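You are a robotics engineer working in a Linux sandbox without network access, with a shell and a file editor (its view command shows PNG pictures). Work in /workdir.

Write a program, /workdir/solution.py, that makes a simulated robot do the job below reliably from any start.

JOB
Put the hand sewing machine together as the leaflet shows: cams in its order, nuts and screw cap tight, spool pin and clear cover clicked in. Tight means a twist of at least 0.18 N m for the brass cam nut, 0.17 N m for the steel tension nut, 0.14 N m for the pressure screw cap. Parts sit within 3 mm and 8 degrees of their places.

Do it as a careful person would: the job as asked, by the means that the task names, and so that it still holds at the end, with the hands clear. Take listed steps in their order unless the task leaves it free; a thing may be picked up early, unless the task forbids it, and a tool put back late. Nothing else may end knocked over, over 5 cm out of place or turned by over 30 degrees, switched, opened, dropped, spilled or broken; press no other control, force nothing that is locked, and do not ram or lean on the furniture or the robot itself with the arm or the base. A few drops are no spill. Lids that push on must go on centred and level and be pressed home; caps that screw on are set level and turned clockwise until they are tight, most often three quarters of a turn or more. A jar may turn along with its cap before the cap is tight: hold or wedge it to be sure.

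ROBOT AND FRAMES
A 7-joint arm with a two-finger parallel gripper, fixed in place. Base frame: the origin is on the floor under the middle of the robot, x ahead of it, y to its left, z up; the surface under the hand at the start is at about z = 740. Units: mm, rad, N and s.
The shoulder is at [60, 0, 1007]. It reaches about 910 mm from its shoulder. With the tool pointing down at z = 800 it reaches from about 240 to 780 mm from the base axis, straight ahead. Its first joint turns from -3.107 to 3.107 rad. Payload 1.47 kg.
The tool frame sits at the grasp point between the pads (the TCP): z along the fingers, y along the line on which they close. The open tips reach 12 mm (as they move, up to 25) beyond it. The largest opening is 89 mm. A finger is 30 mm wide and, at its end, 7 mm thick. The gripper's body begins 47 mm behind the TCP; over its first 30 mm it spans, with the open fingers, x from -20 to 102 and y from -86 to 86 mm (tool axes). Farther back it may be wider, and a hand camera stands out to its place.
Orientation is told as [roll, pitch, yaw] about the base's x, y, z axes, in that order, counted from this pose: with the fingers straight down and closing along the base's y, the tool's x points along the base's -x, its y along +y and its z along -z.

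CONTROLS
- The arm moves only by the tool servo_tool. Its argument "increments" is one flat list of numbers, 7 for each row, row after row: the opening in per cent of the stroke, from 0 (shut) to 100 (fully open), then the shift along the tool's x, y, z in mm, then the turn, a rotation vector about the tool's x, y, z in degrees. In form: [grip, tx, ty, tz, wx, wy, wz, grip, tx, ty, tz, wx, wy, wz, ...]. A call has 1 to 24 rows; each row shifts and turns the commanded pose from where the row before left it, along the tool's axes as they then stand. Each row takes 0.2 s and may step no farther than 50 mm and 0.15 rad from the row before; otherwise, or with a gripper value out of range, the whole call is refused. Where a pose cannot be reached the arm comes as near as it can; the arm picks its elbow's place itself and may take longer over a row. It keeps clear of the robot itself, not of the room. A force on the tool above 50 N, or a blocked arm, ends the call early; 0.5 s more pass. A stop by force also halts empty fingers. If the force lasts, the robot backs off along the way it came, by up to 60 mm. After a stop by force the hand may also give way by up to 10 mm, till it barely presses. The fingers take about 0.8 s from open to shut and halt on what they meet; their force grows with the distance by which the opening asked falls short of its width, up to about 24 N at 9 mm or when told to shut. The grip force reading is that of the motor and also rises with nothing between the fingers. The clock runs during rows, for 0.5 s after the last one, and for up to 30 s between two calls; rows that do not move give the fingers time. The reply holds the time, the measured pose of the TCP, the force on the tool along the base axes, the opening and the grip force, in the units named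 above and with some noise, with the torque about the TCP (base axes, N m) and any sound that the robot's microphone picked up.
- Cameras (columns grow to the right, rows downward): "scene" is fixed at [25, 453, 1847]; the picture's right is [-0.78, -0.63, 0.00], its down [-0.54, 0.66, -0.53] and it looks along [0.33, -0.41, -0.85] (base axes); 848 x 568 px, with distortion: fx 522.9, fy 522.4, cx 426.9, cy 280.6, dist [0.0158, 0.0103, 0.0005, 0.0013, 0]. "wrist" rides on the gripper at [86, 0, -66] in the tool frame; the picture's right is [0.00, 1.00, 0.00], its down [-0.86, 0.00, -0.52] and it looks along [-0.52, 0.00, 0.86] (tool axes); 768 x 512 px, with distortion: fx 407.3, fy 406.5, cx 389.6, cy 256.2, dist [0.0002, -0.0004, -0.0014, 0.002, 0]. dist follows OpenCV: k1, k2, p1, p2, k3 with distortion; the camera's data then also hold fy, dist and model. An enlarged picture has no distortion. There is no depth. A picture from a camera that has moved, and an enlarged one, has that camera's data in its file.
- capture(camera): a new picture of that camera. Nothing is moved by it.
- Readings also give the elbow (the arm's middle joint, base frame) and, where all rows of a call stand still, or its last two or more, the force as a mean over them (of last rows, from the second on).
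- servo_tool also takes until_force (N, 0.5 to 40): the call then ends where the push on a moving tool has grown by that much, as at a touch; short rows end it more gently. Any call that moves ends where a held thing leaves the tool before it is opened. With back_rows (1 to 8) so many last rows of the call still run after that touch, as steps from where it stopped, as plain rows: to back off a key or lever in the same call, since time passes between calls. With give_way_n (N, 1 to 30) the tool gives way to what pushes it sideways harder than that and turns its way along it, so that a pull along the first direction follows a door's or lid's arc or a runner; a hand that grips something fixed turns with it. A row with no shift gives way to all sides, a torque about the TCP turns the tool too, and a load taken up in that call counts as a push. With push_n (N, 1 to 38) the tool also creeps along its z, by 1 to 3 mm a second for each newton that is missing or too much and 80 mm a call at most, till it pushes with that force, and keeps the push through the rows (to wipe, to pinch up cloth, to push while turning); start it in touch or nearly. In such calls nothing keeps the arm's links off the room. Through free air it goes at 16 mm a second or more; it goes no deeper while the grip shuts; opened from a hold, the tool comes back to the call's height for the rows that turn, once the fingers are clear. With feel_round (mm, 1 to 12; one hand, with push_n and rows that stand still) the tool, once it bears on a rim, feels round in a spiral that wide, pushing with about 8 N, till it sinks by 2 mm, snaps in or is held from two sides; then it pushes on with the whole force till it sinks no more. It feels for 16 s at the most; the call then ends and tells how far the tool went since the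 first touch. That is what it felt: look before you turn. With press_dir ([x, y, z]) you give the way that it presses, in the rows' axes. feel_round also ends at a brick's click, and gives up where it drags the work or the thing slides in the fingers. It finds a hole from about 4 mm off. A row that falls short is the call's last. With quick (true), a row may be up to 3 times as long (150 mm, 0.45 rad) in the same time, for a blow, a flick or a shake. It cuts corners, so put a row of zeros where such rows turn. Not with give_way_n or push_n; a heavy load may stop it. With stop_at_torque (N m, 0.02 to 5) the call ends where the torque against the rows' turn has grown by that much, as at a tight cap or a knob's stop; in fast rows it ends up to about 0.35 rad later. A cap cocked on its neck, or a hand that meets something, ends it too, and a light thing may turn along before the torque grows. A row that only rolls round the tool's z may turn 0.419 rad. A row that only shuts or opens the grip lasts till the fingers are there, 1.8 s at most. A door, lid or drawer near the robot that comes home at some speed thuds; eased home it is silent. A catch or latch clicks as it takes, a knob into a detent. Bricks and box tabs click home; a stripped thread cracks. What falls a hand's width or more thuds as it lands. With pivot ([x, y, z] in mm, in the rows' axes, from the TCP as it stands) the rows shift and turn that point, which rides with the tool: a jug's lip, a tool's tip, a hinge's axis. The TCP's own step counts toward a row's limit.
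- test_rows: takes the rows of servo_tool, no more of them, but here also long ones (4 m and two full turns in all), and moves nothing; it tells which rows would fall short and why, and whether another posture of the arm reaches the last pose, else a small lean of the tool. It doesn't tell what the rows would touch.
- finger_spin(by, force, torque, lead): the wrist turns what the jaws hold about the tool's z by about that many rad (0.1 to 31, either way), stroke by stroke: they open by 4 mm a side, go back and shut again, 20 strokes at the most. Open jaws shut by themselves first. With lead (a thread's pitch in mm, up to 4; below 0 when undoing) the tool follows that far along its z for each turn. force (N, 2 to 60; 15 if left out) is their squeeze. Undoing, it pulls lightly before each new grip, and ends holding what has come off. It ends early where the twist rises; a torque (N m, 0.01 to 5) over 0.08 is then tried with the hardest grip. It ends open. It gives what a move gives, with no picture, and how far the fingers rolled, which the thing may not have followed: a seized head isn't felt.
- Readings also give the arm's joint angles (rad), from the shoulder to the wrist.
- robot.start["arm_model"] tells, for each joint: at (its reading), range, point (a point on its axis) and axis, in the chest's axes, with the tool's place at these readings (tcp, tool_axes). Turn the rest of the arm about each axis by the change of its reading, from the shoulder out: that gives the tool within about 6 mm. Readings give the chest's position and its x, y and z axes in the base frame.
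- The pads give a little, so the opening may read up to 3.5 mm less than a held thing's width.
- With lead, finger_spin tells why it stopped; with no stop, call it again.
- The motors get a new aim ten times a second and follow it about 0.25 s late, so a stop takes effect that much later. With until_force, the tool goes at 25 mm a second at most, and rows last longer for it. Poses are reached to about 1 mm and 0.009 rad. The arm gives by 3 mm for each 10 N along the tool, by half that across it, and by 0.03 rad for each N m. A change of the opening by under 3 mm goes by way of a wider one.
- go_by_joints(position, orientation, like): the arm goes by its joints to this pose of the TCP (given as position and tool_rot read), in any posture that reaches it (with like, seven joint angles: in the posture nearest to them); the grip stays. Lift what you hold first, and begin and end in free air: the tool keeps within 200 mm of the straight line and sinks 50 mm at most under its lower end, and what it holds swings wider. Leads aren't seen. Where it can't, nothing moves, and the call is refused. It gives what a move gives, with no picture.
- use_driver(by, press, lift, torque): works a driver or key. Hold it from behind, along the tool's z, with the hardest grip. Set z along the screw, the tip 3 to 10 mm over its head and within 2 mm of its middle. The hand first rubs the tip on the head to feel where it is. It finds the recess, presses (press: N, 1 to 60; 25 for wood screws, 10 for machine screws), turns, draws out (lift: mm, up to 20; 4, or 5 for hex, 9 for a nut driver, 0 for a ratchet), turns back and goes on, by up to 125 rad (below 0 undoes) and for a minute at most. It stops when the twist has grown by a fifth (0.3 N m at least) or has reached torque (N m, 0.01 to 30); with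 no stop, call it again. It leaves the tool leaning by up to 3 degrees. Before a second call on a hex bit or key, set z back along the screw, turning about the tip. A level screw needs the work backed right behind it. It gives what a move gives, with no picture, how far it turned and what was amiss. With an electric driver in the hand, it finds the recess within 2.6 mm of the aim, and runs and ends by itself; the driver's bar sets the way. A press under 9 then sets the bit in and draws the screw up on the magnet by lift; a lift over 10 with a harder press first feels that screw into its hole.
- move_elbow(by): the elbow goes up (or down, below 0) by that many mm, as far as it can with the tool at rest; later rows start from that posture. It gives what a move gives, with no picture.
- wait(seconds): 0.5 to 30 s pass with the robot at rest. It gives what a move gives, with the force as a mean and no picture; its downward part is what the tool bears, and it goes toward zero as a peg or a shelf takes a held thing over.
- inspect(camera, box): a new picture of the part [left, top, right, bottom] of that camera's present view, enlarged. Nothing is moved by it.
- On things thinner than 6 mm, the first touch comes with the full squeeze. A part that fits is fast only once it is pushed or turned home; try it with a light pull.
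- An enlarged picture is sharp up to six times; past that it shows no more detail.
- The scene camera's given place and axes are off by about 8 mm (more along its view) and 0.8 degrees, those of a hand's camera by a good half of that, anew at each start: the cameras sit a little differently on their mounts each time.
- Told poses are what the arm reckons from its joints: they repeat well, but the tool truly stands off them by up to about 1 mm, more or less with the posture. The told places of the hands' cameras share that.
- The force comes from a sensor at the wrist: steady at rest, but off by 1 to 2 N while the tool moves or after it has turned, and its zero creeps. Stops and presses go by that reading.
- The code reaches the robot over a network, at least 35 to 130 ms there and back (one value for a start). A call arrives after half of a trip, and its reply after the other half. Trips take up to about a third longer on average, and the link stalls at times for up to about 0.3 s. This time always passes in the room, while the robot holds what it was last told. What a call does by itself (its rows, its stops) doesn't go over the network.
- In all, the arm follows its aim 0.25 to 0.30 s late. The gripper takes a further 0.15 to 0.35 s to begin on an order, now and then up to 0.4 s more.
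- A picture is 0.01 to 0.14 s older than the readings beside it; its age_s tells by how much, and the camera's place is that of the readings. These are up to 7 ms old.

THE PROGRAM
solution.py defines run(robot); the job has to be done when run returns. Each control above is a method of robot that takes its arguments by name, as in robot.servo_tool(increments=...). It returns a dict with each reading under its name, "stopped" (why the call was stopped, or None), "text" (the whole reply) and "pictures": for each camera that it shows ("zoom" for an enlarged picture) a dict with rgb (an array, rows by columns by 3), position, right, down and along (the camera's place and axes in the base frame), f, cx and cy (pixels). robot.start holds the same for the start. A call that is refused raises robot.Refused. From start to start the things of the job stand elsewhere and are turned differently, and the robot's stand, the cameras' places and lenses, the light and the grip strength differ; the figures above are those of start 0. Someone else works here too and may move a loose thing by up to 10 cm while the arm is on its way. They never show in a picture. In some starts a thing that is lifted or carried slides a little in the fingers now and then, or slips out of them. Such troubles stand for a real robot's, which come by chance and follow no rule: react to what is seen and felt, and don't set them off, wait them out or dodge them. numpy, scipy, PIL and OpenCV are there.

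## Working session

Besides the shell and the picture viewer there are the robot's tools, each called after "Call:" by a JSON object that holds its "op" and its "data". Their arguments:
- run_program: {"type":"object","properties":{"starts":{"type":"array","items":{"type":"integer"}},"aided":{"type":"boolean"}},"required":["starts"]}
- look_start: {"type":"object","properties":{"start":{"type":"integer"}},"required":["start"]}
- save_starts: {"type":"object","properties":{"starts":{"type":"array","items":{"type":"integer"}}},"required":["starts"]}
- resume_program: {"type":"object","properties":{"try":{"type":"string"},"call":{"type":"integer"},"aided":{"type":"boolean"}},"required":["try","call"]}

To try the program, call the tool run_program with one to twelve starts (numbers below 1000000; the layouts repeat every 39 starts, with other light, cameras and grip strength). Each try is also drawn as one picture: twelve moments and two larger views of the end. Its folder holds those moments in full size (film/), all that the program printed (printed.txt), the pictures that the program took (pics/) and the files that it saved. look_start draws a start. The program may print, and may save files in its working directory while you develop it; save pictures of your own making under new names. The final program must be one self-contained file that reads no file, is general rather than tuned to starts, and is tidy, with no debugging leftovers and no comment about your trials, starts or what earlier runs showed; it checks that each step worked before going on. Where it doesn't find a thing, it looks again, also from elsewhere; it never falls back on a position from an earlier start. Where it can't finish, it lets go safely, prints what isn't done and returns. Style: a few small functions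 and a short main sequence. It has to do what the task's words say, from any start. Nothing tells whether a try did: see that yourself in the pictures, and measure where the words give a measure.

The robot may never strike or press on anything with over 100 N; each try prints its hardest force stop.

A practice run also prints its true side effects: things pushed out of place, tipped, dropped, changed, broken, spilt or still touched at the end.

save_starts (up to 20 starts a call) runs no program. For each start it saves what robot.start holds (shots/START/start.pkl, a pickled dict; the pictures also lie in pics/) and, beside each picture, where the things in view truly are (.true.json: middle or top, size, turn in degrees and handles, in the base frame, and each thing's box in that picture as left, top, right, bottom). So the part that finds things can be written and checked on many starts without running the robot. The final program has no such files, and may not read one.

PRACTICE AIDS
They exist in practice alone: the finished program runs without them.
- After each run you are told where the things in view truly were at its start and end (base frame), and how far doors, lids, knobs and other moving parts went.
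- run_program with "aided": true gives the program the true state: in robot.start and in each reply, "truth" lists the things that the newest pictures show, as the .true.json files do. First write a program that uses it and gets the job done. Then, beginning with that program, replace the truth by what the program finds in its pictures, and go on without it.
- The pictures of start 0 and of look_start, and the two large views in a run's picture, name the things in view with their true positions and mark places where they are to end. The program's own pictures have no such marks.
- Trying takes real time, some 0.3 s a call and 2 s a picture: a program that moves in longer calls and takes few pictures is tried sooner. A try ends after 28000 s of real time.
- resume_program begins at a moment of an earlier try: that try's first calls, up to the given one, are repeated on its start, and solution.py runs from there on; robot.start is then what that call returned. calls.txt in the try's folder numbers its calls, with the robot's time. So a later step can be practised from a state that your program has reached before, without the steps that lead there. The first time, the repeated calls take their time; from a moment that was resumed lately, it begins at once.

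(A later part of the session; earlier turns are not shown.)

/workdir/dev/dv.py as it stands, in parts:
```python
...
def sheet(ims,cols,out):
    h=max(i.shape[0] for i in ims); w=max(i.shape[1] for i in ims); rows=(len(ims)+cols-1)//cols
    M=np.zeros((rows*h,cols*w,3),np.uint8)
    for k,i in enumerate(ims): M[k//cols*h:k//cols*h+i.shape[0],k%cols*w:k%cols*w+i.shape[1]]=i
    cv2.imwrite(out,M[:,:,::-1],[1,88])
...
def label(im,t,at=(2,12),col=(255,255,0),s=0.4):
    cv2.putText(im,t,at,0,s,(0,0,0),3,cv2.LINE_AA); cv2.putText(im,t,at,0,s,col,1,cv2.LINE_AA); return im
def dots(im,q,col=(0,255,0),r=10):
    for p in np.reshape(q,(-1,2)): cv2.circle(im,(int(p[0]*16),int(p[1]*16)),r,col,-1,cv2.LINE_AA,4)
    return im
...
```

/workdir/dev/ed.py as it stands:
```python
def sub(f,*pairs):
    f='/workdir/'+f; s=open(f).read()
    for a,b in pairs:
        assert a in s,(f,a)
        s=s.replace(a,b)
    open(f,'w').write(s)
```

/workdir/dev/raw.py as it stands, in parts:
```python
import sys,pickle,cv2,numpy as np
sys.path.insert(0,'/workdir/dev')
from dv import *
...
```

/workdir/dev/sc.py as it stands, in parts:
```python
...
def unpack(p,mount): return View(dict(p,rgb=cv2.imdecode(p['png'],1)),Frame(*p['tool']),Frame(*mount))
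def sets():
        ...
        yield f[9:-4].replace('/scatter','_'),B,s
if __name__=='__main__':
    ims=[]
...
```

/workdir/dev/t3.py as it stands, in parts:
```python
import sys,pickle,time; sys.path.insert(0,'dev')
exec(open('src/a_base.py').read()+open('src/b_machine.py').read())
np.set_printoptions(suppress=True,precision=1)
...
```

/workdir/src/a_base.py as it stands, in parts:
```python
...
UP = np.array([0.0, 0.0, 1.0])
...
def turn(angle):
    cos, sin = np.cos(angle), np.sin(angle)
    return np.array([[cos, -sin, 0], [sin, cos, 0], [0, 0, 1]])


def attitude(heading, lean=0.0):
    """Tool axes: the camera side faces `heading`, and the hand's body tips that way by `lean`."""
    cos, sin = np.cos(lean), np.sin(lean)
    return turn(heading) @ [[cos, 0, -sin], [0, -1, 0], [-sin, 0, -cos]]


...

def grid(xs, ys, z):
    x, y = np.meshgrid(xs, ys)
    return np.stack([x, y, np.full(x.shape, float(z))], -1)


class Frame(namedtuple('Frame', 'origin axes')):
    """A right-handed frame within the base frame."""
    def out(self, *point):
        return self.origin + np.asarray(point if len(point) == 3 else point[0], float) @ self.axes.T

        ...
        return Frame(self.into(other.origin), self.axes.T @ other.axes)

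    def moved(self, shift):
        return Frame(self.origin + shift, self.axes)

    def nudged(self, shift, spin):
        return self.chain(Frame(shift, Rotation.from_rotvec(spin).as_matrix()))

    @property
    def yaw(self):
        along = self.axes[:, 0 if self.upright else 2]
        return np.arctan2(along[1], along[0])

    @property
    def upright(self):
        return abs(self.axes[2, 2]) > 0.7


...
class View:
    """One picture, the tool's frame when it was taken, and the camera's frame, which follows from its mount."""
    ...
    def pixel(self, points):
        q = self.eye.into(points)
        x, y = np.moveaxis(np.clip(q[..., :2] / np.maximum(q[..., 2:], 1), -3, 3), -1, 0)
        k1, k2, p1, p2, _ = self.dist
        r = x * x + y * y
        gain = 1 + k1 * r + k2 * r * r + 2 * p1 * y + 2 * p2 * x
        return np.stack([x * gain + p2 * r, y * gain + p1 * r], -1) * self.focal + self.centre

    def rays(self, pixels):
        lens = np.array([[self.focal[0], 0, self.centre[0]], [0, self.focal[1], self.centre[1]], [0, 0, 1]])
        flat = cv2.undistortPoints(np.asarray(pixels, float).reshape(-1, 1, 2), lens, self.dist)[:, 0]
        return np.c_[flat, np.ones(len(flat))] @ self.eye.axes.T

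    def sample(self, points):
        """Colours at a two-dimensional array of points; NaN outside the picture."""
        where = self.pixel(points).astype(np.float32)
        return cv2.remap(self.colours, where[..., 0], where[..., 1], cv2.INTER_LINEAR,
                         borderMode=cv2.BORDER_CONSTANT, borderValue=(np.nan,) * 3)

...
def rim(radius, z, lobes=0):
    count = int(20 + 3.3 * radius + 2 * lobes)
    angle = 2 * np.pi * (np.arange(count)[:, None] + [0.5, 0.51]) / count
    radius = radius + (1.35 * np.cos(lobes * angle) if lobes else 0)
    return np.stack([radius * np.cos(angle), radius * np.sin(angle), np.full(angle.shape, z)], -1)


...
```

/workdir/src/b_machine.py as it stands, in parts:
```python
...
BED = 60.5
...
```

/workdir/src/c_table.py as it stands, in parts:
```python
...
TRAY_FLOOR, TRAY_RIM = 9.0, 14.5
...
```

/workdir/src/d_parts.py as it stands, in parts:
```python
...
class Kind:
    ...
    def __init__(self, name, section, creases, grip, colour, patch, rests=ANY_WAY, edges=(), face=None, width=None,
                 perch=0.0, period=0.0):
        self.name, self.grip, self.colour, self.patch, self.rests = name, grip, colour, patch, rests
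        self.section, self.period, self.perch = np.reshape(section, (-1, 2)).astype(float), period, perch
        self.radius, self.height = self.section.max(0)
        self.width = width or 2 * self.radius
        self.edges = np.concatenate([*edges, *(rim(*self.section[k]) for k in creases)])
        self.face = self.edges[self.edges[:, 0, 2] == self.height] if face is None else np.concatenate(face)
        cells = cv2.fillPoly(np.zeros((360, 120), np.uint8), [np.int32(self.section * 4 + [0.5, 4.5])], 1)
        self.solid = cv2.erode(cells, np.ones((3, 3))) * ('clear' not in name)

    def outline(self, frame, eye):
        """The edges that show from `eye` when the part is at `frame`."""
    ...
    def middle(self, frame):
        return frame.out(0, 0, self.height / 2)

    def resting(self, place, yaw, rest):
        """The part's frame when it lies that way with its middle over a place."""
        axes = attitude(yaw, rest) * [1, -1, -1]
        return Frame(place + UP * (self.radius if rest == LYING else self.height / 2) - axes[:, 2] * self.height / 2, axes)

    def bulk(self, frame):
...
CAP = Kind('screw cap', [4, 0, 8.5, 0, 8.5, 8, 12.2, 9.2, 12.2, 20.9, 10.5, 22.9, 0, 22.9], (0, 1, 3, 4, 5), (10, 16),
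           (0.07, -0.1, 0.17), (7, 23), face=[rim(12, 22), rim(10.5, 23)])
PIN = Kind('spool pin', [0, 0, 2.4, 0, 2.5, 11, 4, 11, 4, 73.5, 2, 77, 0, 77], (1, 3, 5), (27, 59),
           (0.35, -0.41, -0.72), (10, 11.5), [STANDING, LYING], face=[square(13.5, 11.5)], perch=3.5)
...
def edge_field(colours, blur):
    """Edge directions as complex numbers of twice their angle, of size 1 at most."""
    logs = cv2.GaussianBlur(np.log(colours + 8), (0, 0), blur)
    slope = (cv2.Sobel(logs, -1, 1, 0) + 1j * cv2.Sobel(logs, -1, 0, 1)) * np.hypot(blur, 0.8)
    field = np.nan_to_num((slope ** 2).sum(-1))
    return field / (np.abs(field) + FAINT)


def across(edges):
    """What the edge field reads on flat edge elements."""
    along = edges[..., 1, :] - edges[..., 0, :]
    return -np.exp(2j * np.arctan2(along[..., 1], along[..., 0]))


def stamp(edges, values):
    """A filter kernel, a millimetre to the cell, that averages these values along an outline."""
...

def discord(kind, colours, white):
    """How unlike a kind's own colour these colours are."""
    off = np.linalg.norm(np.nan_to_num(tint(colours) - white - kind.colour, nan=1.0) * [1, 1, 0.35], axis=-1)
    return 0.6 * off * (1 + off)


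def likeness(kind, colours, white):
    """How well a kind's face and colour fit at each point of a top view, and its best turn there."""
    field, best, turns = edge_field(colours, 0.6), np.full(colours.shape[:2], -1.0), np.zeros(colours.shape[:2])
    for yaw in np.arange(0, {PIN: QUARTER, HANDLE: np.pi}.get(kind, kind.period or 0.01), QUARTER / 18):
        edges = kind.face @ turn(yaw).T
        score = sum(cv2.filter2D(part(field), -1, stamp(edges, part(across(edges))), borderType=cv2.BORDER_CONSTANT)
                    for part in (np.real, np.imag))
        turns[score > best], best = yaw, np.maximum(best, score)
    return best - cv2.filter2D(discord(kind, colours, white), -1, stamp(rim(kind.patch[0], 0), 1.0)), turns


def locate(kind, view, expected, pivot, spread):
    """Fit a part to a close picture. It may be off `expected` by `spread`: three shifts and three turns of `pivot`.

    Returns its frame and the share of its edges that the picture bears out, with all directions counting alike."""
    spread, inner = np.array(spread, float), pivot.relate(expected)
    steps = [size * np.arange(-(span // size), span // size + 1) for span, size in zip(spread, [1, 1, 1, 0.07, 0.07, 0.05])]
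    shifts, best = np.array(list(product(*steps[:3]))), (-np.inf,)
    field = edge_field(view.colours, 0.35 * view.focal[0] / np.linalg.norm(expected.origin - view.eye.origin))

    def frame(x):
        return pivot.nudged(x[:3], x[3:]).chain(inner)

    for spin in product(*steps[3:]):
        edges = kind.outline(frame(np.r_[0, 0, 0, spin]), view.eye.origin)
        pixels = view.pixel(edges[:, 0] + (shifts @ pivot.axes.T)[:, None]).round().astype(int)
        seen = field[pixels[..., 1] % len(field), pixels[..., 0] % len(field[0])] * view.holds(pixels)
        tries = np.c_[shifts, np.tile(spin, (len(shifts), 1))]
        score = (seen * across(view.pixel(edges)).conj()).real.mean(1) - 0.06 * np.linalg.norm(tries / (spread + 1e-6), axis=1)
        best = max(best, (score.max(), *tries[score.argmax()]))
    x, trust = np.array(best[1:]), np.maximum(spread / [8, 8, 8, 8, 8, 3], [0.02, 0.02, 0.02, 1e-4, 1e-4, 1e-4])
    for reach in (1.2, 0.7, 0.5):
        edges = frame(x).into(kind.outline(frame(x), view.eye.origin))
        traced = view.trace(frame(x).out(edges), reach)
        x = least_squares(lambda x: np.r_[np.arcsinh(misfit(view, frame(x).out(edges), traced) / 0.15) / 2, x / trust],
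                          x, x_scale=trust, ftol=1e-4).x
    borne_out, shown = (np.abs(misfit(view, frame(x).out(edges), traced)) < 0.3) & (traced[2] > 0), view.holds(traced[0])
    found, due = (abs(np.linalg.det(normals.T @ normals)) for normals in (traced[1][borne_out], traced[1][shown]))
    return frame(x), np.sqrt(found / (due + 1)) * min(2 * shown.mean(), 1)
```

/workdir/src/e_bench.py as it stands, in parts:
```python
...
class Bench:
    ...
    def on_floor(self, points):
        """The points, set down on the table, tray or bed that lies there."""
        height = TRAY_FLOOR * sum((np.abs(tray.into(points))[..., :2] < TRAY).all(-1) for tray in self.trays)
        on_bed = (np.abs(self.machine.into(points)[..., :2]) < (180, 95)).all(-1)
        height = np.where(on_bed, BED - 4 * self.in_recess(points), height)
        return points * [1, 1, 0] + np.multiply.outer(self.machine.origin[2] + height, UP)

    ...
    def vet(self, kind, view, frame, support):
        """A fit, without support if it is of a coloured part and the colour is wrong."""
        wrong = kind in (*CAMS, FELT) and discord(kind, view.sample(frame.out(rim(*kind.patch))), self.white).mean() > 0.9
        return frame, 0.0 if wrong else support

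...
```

View /workdir/v/a.jpg

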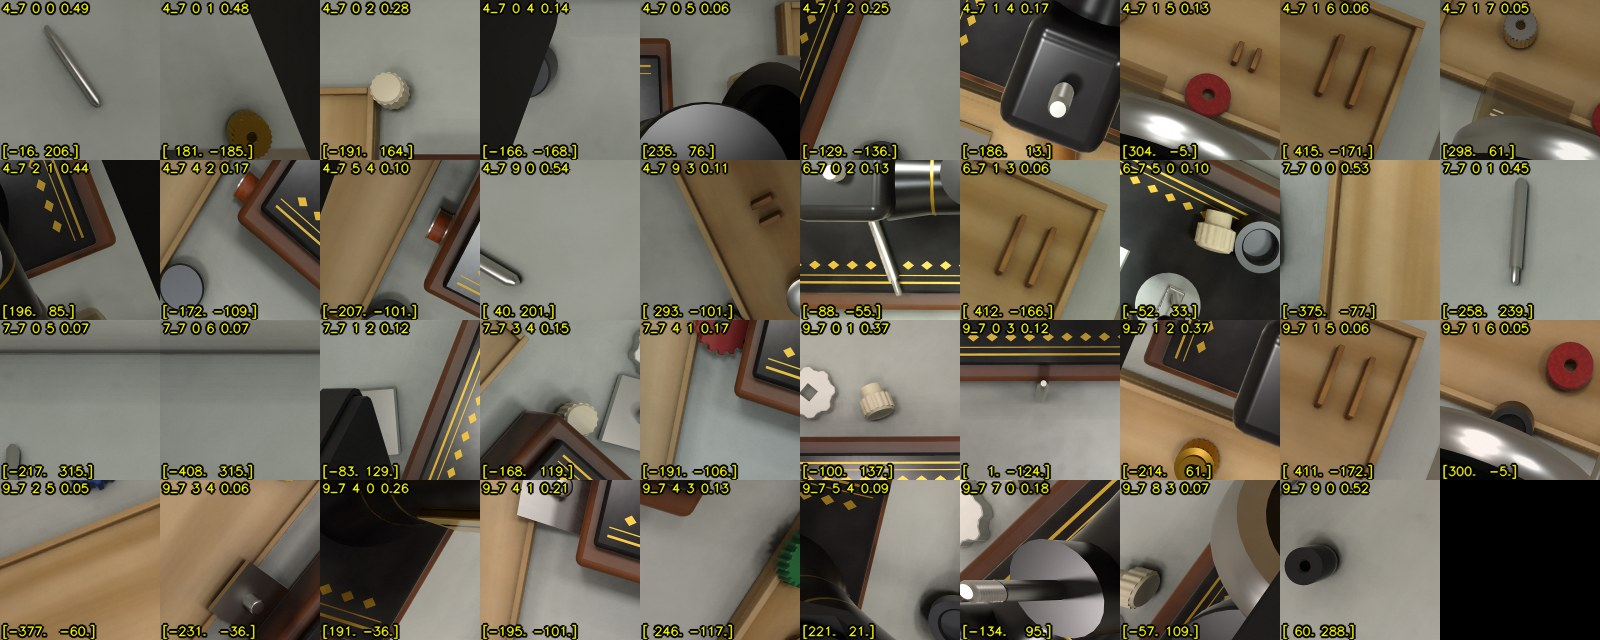

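```bash
cd /workdir && cat dev/ed.py && cat > /tmp/e1.py <<'E'
import sys; sys.path.insert(0,'/workdir/dev')
from ed import sub
sub('src/a_base.py',
('''    @property
    def upright(self):
        return abs(self.axes[2, 2]) > 0.7
''','''    @property
    def slope(self):
        return np.arccos(np.clip(self.axes[2, 2], -1, 1))

    @property
    def upright(self):
        return abs(self.axes[2, 2]) > 0.7
'''),
('''def grid(xs, ys, z):''','''def cast(eye, points, z):
    """Where the lines from `eye` through the points meet a level."""
    return eye + (points - eye) * (z - eye[2]) / (points[..., 2:] - eye[2])


def grid(xs, ys, z):'''))
sub('src/d_parts.py',
('''    def resting(self, place, yaw, rest):
        """The part's frame when it lies that way with its middle over a place."""
        axes = attitude(yaw, rest) * [1, -1, -1]
        return Frame(place + UP * (self.radius if rest == LYING else self.height / 2) - axes[:, 2] * self.height / 2, axes)
''','''    def foot(self, frame):
        """The point on which the part bears: the middle of what is lowest."""
        points = frame.out(self.surface)
        return np.r_[points[points[:, 2] < points[:, 2].min() + 1.5, :2].mean(0), points[:, 2].min()]

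    def resting(self, place, yaw, slope, spin=0.0):
        """The part's frame when it lies at that slope with its middle over a place."""
        frame = Frame(place, (attitude(yaw, slope) * [1, -1, -1]) @ turn(spin))
        return frame.moved(place - np.r_[self.middle(frame)[:2], self.foot(frame)[2]])

    def postures(self):
        """Yaw, slope and spin for all the ways that the part may have come to lie."""
        step = 4.5 / np.hypot(self.radius, self.height / 2)
        steepest = max(*self.rests, 1.2)
        for slope in np.linspace(0, steepest, 2 * int(steepest / step / 2) + 3):
            yaws = np.linspace(0, 2 * np.pi, int(2 * np.pi * np.sin(slope) / step) + 1, endpoint=False)
            yield from product(yaws, [slope], np.arange(0, self.period or step, step))
'''),
('''        cells = cv2.fillPoly(''','''        self.surface = np.concatenate([self.edges, *(rim(*corner) for corner in self.section)])[:, 0]
        cells = cv2.fillPoly('''),
('''def discord(kind''','''def match(field, edges):
    """How well an edge field bears out a flat outline that is centred on each of its cells."""
    return sum(cv2.filter2D(part(field), -1, stamp(edges, part(across(edges))), borderType=cv2.BORDER_CONSTANT)
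               for part in (np.real, np.imag))


def discord(kind'''),
('''        edges = kind.face @ turn(yaw).T
        score = sum(cv2.filter2D(part(field), -1, stamp(edges, part(across(edges))), borderType=cv2.BORDER_CONSTANT)
                    for part in (np.real, np.imag))
''','''        score = match(field, kind.face @ turn(yaw).T)
'''),
('''def locate(kind, view, expected, pivot, spread):
    """Fit a part to a close picture. It may be off `expected` by `spread`: three shifts and three turns of `pivot`.
''','''def locate(kind, view, expected, pivot, spread, play=0.0):
    """Fit a part to a close picture. It may be off `expected` by `spread`: three shifts and three turns of `pivot`.
    With `play` the last fine fit is free by about that many mm in all six.
'''),
('''np.maximum(spread / [8, 8, 8, 8, 8, 3], [0.02, 0.02, 0.02, 1e-4, 1e-4, 1e-4])''','''np.maximum(spread / [8, 8, 8, 8, 8, 3], [0.02, 0.02, 0.02, 1e-4, 1e-4, 1e-4] + play * np.array([1, 1, 1, 0.05, 0.05, 0.05]))'''),
)
E
python3 /tmp/e1.py && cat > dev/t50.py <<'E'
from sc import *
def ground(B,eye,point,h=0):
    for level in (225,BED,BED-4,TRAY_FLOOR,0):
        p=cast(eye,point,B.machine.origin[2]+level+h)
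        if abs(B.on_floor(p)[2]+h-p[2])<1: break
    return p-h*UP
def settle(B,kind,eye,frame):
    foot=kind.foot(frame); return frame.moved(ground(B,eye,foot)-foot)
def discover(B,kind,view,first,place,W=0.7,N=4):
    eye=view.eye.origin; R=int(38+np.hypot(kind.radius,kind.height/2)); points=place+grid(np.arange(-R,R+1),np.arange(-R,R+1),8)
    field=edge_field(view.sample(points),1.2)-W*edge_field(first.sample(points),1.0); found=[]
    for p in kind.postures():
        frame=kind.resting(place,*p); score=match(field,cast(eye,kind.outline(frame,eye),place[2]+8)-points[R,R])
        at=np.unravel_index(score.argmax(),score.shape); found.append((score[at],p,frame.moved(points[at]-points[R,R])))
    found.sort(key=lambda f:-f[0]); out=[]
    for rest in kind.rests:
        c=[f for f in found if abs(f[1][1]-rest)<0.01]
        if c: out.append((c[0][0],0,c[0][2]))
    free=[]
    for sc,p,f in found:
        if all(np.linalg.norm(kind.middle(f)-kind.middle(g))>6 or f.axes[:,2]@g.axes[:,2]<0.85 for _,_,g in free): free.append((sc,1,f))
        if len(free)==N: break
    res=[]
    for sc,fr,f in out+free:
        f=settle(B,kind,eye,f)
        if fr:
            pv=Frame(kind.middle(f),f.axes)
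            f,sup=locate(kind,view,f,Frame(kind.middle(f),np.eye(3)),(2,2,0,0.07,0.07,0.1*bool(kind.period)),0.6)
            f=settle(B,kind,eye,f); f,sup=locate(kind,view,f,Frame(kind.middle(f),np.eye(3)),(0,)*6,0.6)
        else: f,sup=locate(kind,view,f,Frame(kind.middle(f),np.eye(3)),(3,3,0,0,0,0.2*bool(kind.period or not f.upright)))
        res.append((B.vet(kind,view,f,sup)[1],sc,fr,f))
    return res
def cases():
    for name,B,s in sets():
        items=list(s['items'])
        for n,(u,v,z) in {'start4_7':(-16,206,4),'start7_7':(-258,239,4),'start6_7':(-88,-45,64)}.items():
            if n==name: items.append((PIN,dict(centre=B.machine.out(u,v,z),tilt=90)))
        if name=='start9_7': items.append((CAP,dict(centre=B.machine.out(-100,137,12),tilt=90)))
        for k,t in items:
            hits=[]
            for i,l in enumerate(s['looks']):
                c=[]
                for j,z in enumerate(l['zooms']):
                    v=View(dict(z,rgb=np.zeros((1,1,3),np.uint8)),Frame(*z['tool']),Frame(*s['mount'])); q=v.pixel(np.array(t['centre']))
                    w=View(dict(l['view'],rgb=np.zeros((1,1,3),np.uint8)),Frame(*z['tool']),Frame(*s['mount']))
                    if np.abs(q-[384,256]).max()<200 and np.linalg.norm(w.pixel(np.array(t['centre']))-z['at'])<28: c.append((z['score'],i,j))
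                if c: hits.append(max(c))
            yield name,B,s,k,t,sorted(hits)[::-1]
def zoom(B,s,i,j):
    l=s['looks'][i]; z=l['zooms'][j]; view=unpack(z,s['mount']); first=unpack(l['first'],s['mount']); w=unpack(l['view'],s['mount'])
    return view,first,ground(B,w.eye.origin,w.eye.origin+w.rays(z['at'])[0],8)
if __name__=='__main__':
    ims=[]
    for n,(name,B,s,k,t,hits) in enumerate(cases()):
        if n%2!=int(sys.argv[1]): continue
        for sc,i,j in hits[:2]:
            view,first,place=zoom(B,s,i,j); t0=time.time(); res=discover(B,k,view,first,place); dt=time.time()-t0
            sup,c,fr,f=max(res,key=lambda r:r[0]-0.08*r[2])
            print(n,name[5:],k.name[:9],t['tilt'],'|',i,j,'sup %.2f c %.2f'%(sup,c),fr,'slope %.0f'%np.degrees(f.slope),(k.middle(f)-t['centre']).round(),'%.0fs'%dt,' '.join('%.2f'%r[0] for r in res),flush=True)
            im=dots(view.rgb.copy(),view.pixel(k.outline(f,view.eye.origin)[:,0]),r=24); q=np.clip(view.pixel(np.array(t['centre'])),200,[568,312]).astype(int)
            ims.append(label(cv2.resize(im[q[1]-200:q[1]+200,q[0]-200:q[0]+200],(160,160),interpolation=cv2.INTER_AREA),'%d %.2f %d %.0f/%d'%(n,sup,fr,np.degrees(f.slope),t['tilt'])))
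    sheet(ims,10,'v/%s.jpg'%'ab'[int(sys.argv[1])])
E
export OMP_NUM_THREADS=1; (python3 dev/t50.py 0 > /tmp/o0 2>&1 & python3 dev/t50.py 1 > /tmp/o1 2>&1; wait); sort -n /tmp/o0 /tmp/o1
```

```text
def sub(f,*pairs):
    f='/workdir/'+f; s=open(f).read()
    for a,b in pairs:
        assert a in s,(f,a)
        s=s.replace(a,b)
    open(f,'w').write(s)
0 4_15 green cam 180 | 1 1 sup 0.82 c 0.40 0 slope 0 [-1.  0.  0.] 4s 0.82 0.20 0.15 0.00 0.25
0 4_15 green cam 180 | 7 0 sup 0.88 c 0.46 0 slope 0 [-1. -1.  0.] 4s 0.88 0.00 0.20 0.46 0.01
1 4_15 thread sp 97 | 3 0 sup 0.60 c 0.72 0 slope 90 [-0. -3. -3.] 2s 0.35 0.60 0.63 0.35 0.56 0.55
1 4_15 thread sp 97 | 5 1 sup 0.93 c 0.68 1 slope 83 [-0. -1.  1.] 2s 0.40 0.50 0.93 0.90 0.01 0.30
2 4_15 yellow ca 0 | 8 1 sup 0.87 c 0.89 0 slope 0 [-0. -1. -4.] 4s 0.87 0.88 0.90 0.86 0.81
2 4_15 yellow ca 0 | 9 1 sup 0.88 c 0.89 0 slope 0 [-2. -1. -4.] 4s 0.88 0.45 0.00 0.42 0.92
3 4_15 tension d 23 | 4 1 sup 0.54 c 0.85 1 slope 56 [ 6. 14.  6.] 1s 0.37 0.44 0.54 0.47 0.39
3 4_15 tension d 23 | 7 2 sup 0.53 c 0.64 0 slope 0 [ 7. 10. -4.] 1s 0.53 0.45 0.50 0.37 0.61
5 4_15 steel ten 33 | 4 1 sup 0.56 c 1.14 1 slope 51 [ 1. -3.  2.] 1s 0.40 0.46 0.35 0.56 0.39 0.49 0.46
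5 4_15 steel ten 33 | 7 2 sup 0.78 c 0.83 1 slope 34 [ 0. -2.  0.] 1s 0.46 0.36 0.32 0.30 0.46 0.78 0.42
6 4_15 cover pla 13 | 1 2 sup 0.56 c 0.71 1 slope 64 [ -3. -16.  11.] 8s 0.38 0.56 0.27 0.41 0.36
6 4_15 cover pla 13 | 8 2 sup 0.96 c 0.96 1 slope 12 [ 0.  0. -1.] 8s 0.66 0.96 0.95 0.46 0.61
7 4_15 blue cam 180 | 0 0 sup 0.92 c 0.77 0 slope 0 [-1. -1.  0.] 4s 0.92 0.93 0.54 0.52 0.06
7 4_15 blue cam 180 | 2 0 sup 0.85 c 0.79 0 slope 0 [ 1. -1.  0.] 4s 0.85 0.87 0.68 0.43 0.42
8 4_7 bobbin ca 180 | 2 2 sup 0.79 c 0.73 0 slope 180 [ 1. -1.  1.] 1s 0.49 0.24 0.79 0.84 0.51 0.48 0.46
8 4_7 bobbin ca 180 | 7 1 sup 0.81 c 0.81 0 slope 180 [ 0. -1.  1.] 2s 0.47 0.28 0.81 0.46 0.77 0.34 0.48
9 4_7 crank han 101 | 3 1 sup 0.88 c 0.73 1 slope 75 [-0. -1.  0.] 2s 0.26 0.25 0.88 0.55 0.28 0.29
9 4_7 crank han 101 | 5 1 sup 0.80 c 0.78 1 slope 79 [-0. -0.  1.] 2s 0.45 0.30 0.80 0.42 0.23 0.23
10 4_7 tension d 37 | 1 3 sup 0.88 c 0.80 1 slope 38 [-1.  1.  1.] 1s 0.50 0.73 0.88 0.55 0.51
10 4_7 tension d 37 | 7 3 sup 0.82 c 0.79 1 slope 36 [0. 0. 1.] 1s 0.54 0.57 0.82 0.58 0.50
11 4_7 brass cam 0 | 0 1 sup 0.70 c 0.85 0 slope 0 [-1. -0. -0.] 1s 0.70 0.12 0.36 0.76 0.44 0.41 0.48
11 4_7 brass cam 0 | 8 0 sup 0.76 c 0.95 0 slope 0 [-1. -1. -0.] 1s 0.76 0.27 0.44 0.76 0.38 0.35 0.43
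12 4_7 bobbin 90 | 4 2 sup 0.31 c 0.40 0 slope 0 [-1.  1. -4.] 1s 0.31 0.22 0.37 0.27 0.28 0.23
12 4_7 bobbin 90 | 5 3 sup 0.39 c 0.55 0 slope 0 [ 4. -3. -4.] 1s 0.39 0.06 0.22 0.14 0.47 0.46
13 4_7 clear cov 90 | 6 1 sup 0.59 c 0.51 0 slope 90 [-1. -1.  0.] 7s 0.10 0.59 0.12 0.18 0.14 0.62 0.38
13 4_7 clear cov 90 | 9 1 sup 0.67 c 0.68 0 slope 90 [-1. -1.  0.] 7s 0.11 0.67 0.09 0.68 0.52 0.53 0.32
14 4_7 spool pin 90 | 1 0 sup 0.81 c 0.67 1 slope 38 [25. 18. 28.] 3s 0.38 0.61 0.79 0.81 0.70 0.58
14 4_7 spool pin 90 | 6 0 sup 0.81 c 0.70 1 slope 88 [15.  6.  1.] 3s 0.27 0.55 0.66 0.56 0.81 0.66
15 6_15 white cam 0 | 2 4 sup 0.75 c 0.75 1 slope 24 [ 3.  0. -4.] 4s 0.35 0.68 0.75 0.66 0.35
15 6_15 white cam 0 | 5 3 sup 0.75 c 0.80 1 slope 7 [ 1. -5. -8.] 4s 0.39 0.63 0.74 0.56 0.75
16 6_15 tension d 66 | 4 4 sup 0.48 c 0.53 1 slope 56 [ 0. -1.  0.] 1s 0.30 0.48 0.39 0.31 0.38
16 6_15 tension d 66 | 7 4 sup 0.43 c 0.46 1 slope 19 [ 3. -3. -6.] 1s 0.30 0.24 0.34 0.43 0.37
17 6_15 tension d 0 | 4 0 sup 0.73 c 0.82 0 slope 0 [ 1. -1.  1.] 1s 0.73 0.59 0.55 0.60 0.53
17 6_15 tension d 0 | 7 0 sup 0.84 c 0.74 0 slope 0 [-1. -0.  1.] 1s 0.84 0.85 0.55 0.45 0.59
18 6_15 bobbin 0 | 3 2 sup 0.36 c 0.48 0 slope 90 [-29.  27.   5.] 1s 0.29 0.36 0.17 0.40 0.22 0.22
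18 6_15 bobbin 0 | 7 1 sup 0.91 c 0.84 0 slope 0 [-1. -1. -0.] 1s 0.91 0.05 0.91 0.33 0.34 0.43
19 6_15 steel ten 0 | 3 2 sup 0.39 c 0.52 0 slope 90 [-5.  1.  7.] 1s 0.39 0.39 0.25 0.40 0.35 0.39 0.32
19 6_15 steel ten 0 | 7 1 sup 0.55 c 0.79 1 slope 7 [-0. -1.  2.] 1s 0.43 0.40 0.28 0.44 0.55 0.32 0.40
20 6_15 green cam 10 | 8 0 sup 0.65 c 0.57 0 slope 0 [-0. -0. -3.] 4s 0.65 0.29 0.00 0.00 0.40
20 6_15 green cam 10 | 9 0 sup 0.93 c 0.60 1 slope 10 [-1. -0. -0.] 4s 0.65 0.09 0.00 0.00 0.93
21 6_15 thread sp 17 | 5 1 sup 0.57 c 0.72 1 slope 18 [-4. -3. -6.] 2s 0.30 0.20 0.38 0.57 0.52 0.37
21 6_15 thread sp 17 | 7 3 sup 0.54 c 0.75 1 slope 36 [ 18. -22.  54.] 2s 0.25 0.42 0.54 0.31 0.53 0.26
22 6_15 brass cam 0 | 3 1 sup 0.79 c 0.89 0 slope 0 [ 0. -0.  1.] 1s 0.79 0.36 0.37 0.48 0.47 0.52 0.51
22 6_15 brass cam 0 | 4 1 sup 0.83 c 0.73 0 slope 0 [ 1. -1.  1.] 1s 0.83 0.04 0.26 0.66 0.47 0.44 0.29
23 6_7 bobbin ca 0 | 1 1 sup 0.64 c 0.70 0 slope 180 [-0.  1.  2.] 1s 0.39 0.30 0.64 0.61 0.29 0.43 0.30
23 6_7 bobbin ca 0 | 2 1 sup 0.87 c 0.85 0 slope 0 [1. 1. 2.] 1s 0.87 0.26 0.44 0.42 0.88 0.63 0.42
24 6_7 spool fel 180 | 4 0 sup 0.98 c 0.97 1 slope 7 [1. 0. 3.] 1s 0.82 0.94 0.98 0.74 0.71
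24 6_7 spool fel 180 | 7 0 sup 0.87 c 0.93 0 slope 0 [-0. -1.  1.] 1s 0.87 0.88 0.56 0.53 0.57
25 6_7 red cam 24 | 1 0 sup 0.92 c 0.73 1 slope 25 [-1.  1.  2.] 4s 0.67 0.79 0.81 0.92 0.00
25 6_7 red cam 24 | 7 1 sup 0.92 c 0.70 1 slope 14 [-2.  0. -2.] 4s 0.70 0.84 0.86 0.92 0.00
26 6_7 spool pin 90 | 0 2 sup 0.78 c 0.73 1 slope 17 [13. -9. 34.] 3s 0.31 0.39 0.62 0.78 0.62 0.52
26 6_7 spool pin 90 | 7 2 sup 0.67 c 0.70 1 slope 25 [  2. -53.  32.] 3s 0.31 0.39 0.62 0.67 0.58 0.54
27 7_15 spool fel 0 | 0 3 sup 0.88 c 0.83 1 slope 1 [-1. -2.  1.] 1s 0.79 0.88 0.46 0.52 0.50
27 7_15 spool fel 0 | 3 1 sup 0.92 c 1.02 0 slope 0 [-0. -1.  1.] 1s 0.92 0.99 0.89 0.69 0.55
28 7_15 brass cam 0 | 2 4 sup 0.81 c 0.92 0 slope 0 [-1. -1.  0.] 1s 0.81 0.27 0.42 0.77 0.58 0.56 0.43
28 7_15 brass cam 0 | 3 3 sup 0.85 c 0.87 0 slope 0 [-0. -1.  0.] 1s 0.85 0.36 0.51 0.83 0.44 0.41 0.47
29 7_15 green cam 180 | 0 0 sup 0.92 c 0.39 0 slope 0 [-1. -0.  0.] 4s 0.92 0.11 0.24 0.23 0.49
29 7_15 green cam 180 | 3 0 sup 0.92 c 0.38 0 slope 0 [ 0. -1.  0.] 4s 0.92 0.20 0.00 0.34 0.05
30 7_15 clear cov 5 | 3 2 sup 0.33 c 0.56 0 slope 180 [ 1.  1. -3.] 6s 0.31 0.12 0.33 0.23 0.30 0.40 0.22
30 7_15 clear cov 5 | 7 1 sup 0.34 c 0.25 0 slope 0 [-1.  1. -3.] 9s 0.34 0.28 0.22 0.31 0.20 0.25 0.23
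31 7_15 tension d 0 | 0 0 sup 0.55 c 0.78 1 slope 39 [-2. -1.  8.] 1s 0.43 0.43 0.55 0.54 0.54
31 7_15 tension d 0 | 1 0 sup 0.75 c 0.85 0 slope 0 [-1. -0.  0.] 1s 0.75 0.58 0.48 0.56 0.51
32 7_15 bobbin 180 | 4 0 sup 0.83 c 0.62 0 slope 0 [-1. -2. -1.] 1s 0.83 0.31 0.80 0.46 0.38 0.28
32 7_15 bobbin 180 | 7 0 sup 0.92 c 0.94 0 slope 0 [-1.  0. -1.] 1s 0.92 0.14 0.98 0.54 0.59 0.50
33 7_7 bobbin ca 43 | 1 0 sup 0.60 c 0.73 1 slope 103 [-0. -1.  2.] 1s 0.33 0.40 0.30 0.60 0.20 0.30 0.58
33 7_7 bobbin ca 43 | 4 0 sup 0.68 c 0.63 1 slope 137 [-1. -1.  1.] 1s 0.27 0.38 0.39 0.40 0.37 0.43 0.68
34 7_7 crank han 88 | 3 0 sup 0.92 c 0.76 1 slope 91 [-0. -1. -1.] 1s 0.76 0.31 0.74 0.92 0.41 0.50
34 7_7 crank han 88 | 7 0 sup 0.84 c 0.75 1 slope 92 [-2.  1.  0.] 2s 0.45 0.05 0.51 0.84 0.71 0.49
35 7_7 cover pla 0 | 3 3 sup 0.72 c 0.83 0 slope 0 [ 1. -1.  0.] 8s 0.72 0.78 0.78 0.45 0.24
35 7_7 cover pla 0 | 7 2 sup 0.79 c 0.50 0 slope 0 [-1.  1.  0.] 8s 0.79 0.50 0.04 0.30 0.16
36 7_7 red cam 22 | 2 5 sup 0.65 c 0.50 0 slope 0 [-1. -1. -7.] 4s 0.65 0.33 0.48 0.00 0.00
36 7_7 red cam 22 | 5 2 sup 0.61 c 0.72 1 slope 69 [28. -9. 10.] 4s 0.36 0.61 0.00 0.00 0.00
37 7_7 blue cam 0 | 1 1 sup 0.80 c 0.67 0 slope 0 [-1. -0.  1.] 4s 0.80 0.80 0.79 0.75 0.81
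37 7_7 blue cam 0 | 2 4 sup 0.94 c 0.62 0 slope 0 [-0. -0.  1.] 4s 0.94 0.76 0.93 0.38 0.37
38 7_7 white cam 180 | 0 2 sup 0.90 c 0.86 0 slope 0 [-1. -1.  0.] 4s 0.90 0.89 0.74 0.83 0.80
38 7_7 white cam 180 | 6 1 sup 0.90 c 0.85 0 slope 0 [-1. -1.  0.] 4s 0.90 0.87 0.45 0.67 0.71
39 7_7 spool pin 90 | 0 1 sup 0.50 c 0.61 0 slope 90 [ 9.  5. -0.] 3s 0.00 0.50 0.53 0.56 0.55 0.37
39 7_7 spool pin 90 | 6 0 sup 0.78 c 0.61 1 slope 76 [ 8. -1.  7.] 3s 0.00 0.51 0.66 0.62 0.44 0.78
40 9_15 clear cov 12 | 2 3 sup 0.45 c 0.32 0 slope 180 [  3.  -2. -13.] 7s 0.30 0.21 0.45 0.35 0.24 0.42 0.12
40 9_15 clear cov 12 | 7 2 sup 0.19 c 0.21 0 slope 180 [-11. -45.  48.] 8s 0.13 0.16 0.19 0.16 0.14 0.23 0.19
41 9_15 bobbin 9 | 8 1 sup 0.84 c 0.91 1 slope 16 [-0.  2. -9.] 1s 0.44 0.36 0.84 0.40 0.49 0.48
41 9_15 bobbin 9 | 9 0 sup 0.84 c 0.78 1 slope 9 [ -3.   2. -10.] 1s 0.57 0.22 0.57 0.84 0.56 0.37
42 9_15 tension d 180 | 1 0 sup 0.31 c 0.47 0 slope 0 [3. 1. 0.] 1s 0.31 0.18 0.25 0.33 0.13
42 9_15 tension d 180 | 8 0 sup 0.35 c 0.55 1 slope 35 [ 0. -8.  8.] 1s 0.17 0.26 0.31 0.24 0.35
43 9_15 thread sp 90 | 2 0 sup 0.89 c 0.68 0 slope 90 [2. 0. 1.] 2s 0.21 0.89 0.93 0.92 0.94 0.33
43 9_15 thread sp 90 | 4 0 sup 0.95 c 0.55 1 slope 90 [2. 1. 2.] 2s 0.02 0.58 0.36 0.41 0.95 0.41
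44 9_15 white cam 169 | 1 0 sup 0.91 c 0.82 1 slope 11 [2. 2. 0.] 3s 0.59 0.91 0.77 0.81 0.54
44 9_15 white cam 169 | 8 0 sup 0.84 c 0.80 1 slope 10 [ 1.  0. -0.] 3s 0.39 0.84 0.80 0.11 0.26
45 9_15 spool fel 0 | 0 0 sup 0.85 c 0.94 0 slope 0 [ 1. -0.  1.] 1s 0.85 0.71 0.83 0.66 0.52
45 9_15 spool fel 0 | 4 1 sup 0.98 c 0.95 1 slope 9 [2. 1. 5.] 1s 0.71 0.98 0.79 0.68 0.64
46 9_7 bobbin ca 44 | 8 0 sup 0.66 c 0.76 1 slope 135 [ 2. -0.  1.] 1s 0.42 0.34 0.45 0.49 0.66 0.54 0.52
46 9_7 bobbin ca 44 | 9 1 sup 0.66 c 0.79 1 slope 135 [2. 0. 1.] 1s 0.34 0.33 0.45 0.66 0.36 0.49 0.44
47 9_7 brass cam 180 | 1 2 sup 0.81 c 0.51 1 slope 175 [ 0. -0.  2.] 1s 0.40 0.03 0.67 0.44 0.81 0.02 0.34
47 9_7 brass cam 180 | 3 1 sup 0.94 c 0.85 0 slope 180 [1. 1. 1.] 1s 0.44 0.12 0.94 0.58 0.75 0.36 0.38
48 9_7 spring cu 180 | 1 0 sup 0.65 c 0.87 0 slope 180 [3. 2. 0.] 1s 0.48 0.51 0.65 0.68 0.61 0.41 0.42
48 9_7 spring cu 180 | 9 0 sup 0.75 c 0.83 0 slope 180 [3. 1. 0.] 1s 0.51 0.41 0.75 0.75 0.43 0.43 0.36
49 9_7 cover pla 22 | 2 3 sup 0.61 c 0.70 1 slope 28 [ 3.  6. 13.] 7s 0.28 0.59 0.61 0.36 0.31
49 9_7 cover pla 22 | 5 3 sup 0.49 c 0.73 1 slope 69 [33. -3. 10.] 7s 0.39 0.49 0.38 0.49 0.44
50 9_7 green cam 9 | 8 1 sup 0.75 c 0.58 0 slope 0 [ 1. -1. -3.] 3s 0.75 0.00 0.00 0.28 0.32
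50 9_7 green cam 9 | 9 2 sup 0.55 c 0.53 0 slope 0 [-0. -0. -3.] 3s 0.55 0.00 0.00 0.32 0.32
51 9_7 screw cap 90 | 2 1 sup 0.87 c 0.44 0 slope 90 [-1.  2.  0.] 1s 0.38 0.87 0.31 0.35 0.33 0.73 0.35
51 9_7 screw cap 90 | 3 0 sup 0.54 c 0.39 0 slope 90 [-4.  6.  0.] 1s 0.38 0.54 0.34 0.42 0.34 0.50 0.43
```

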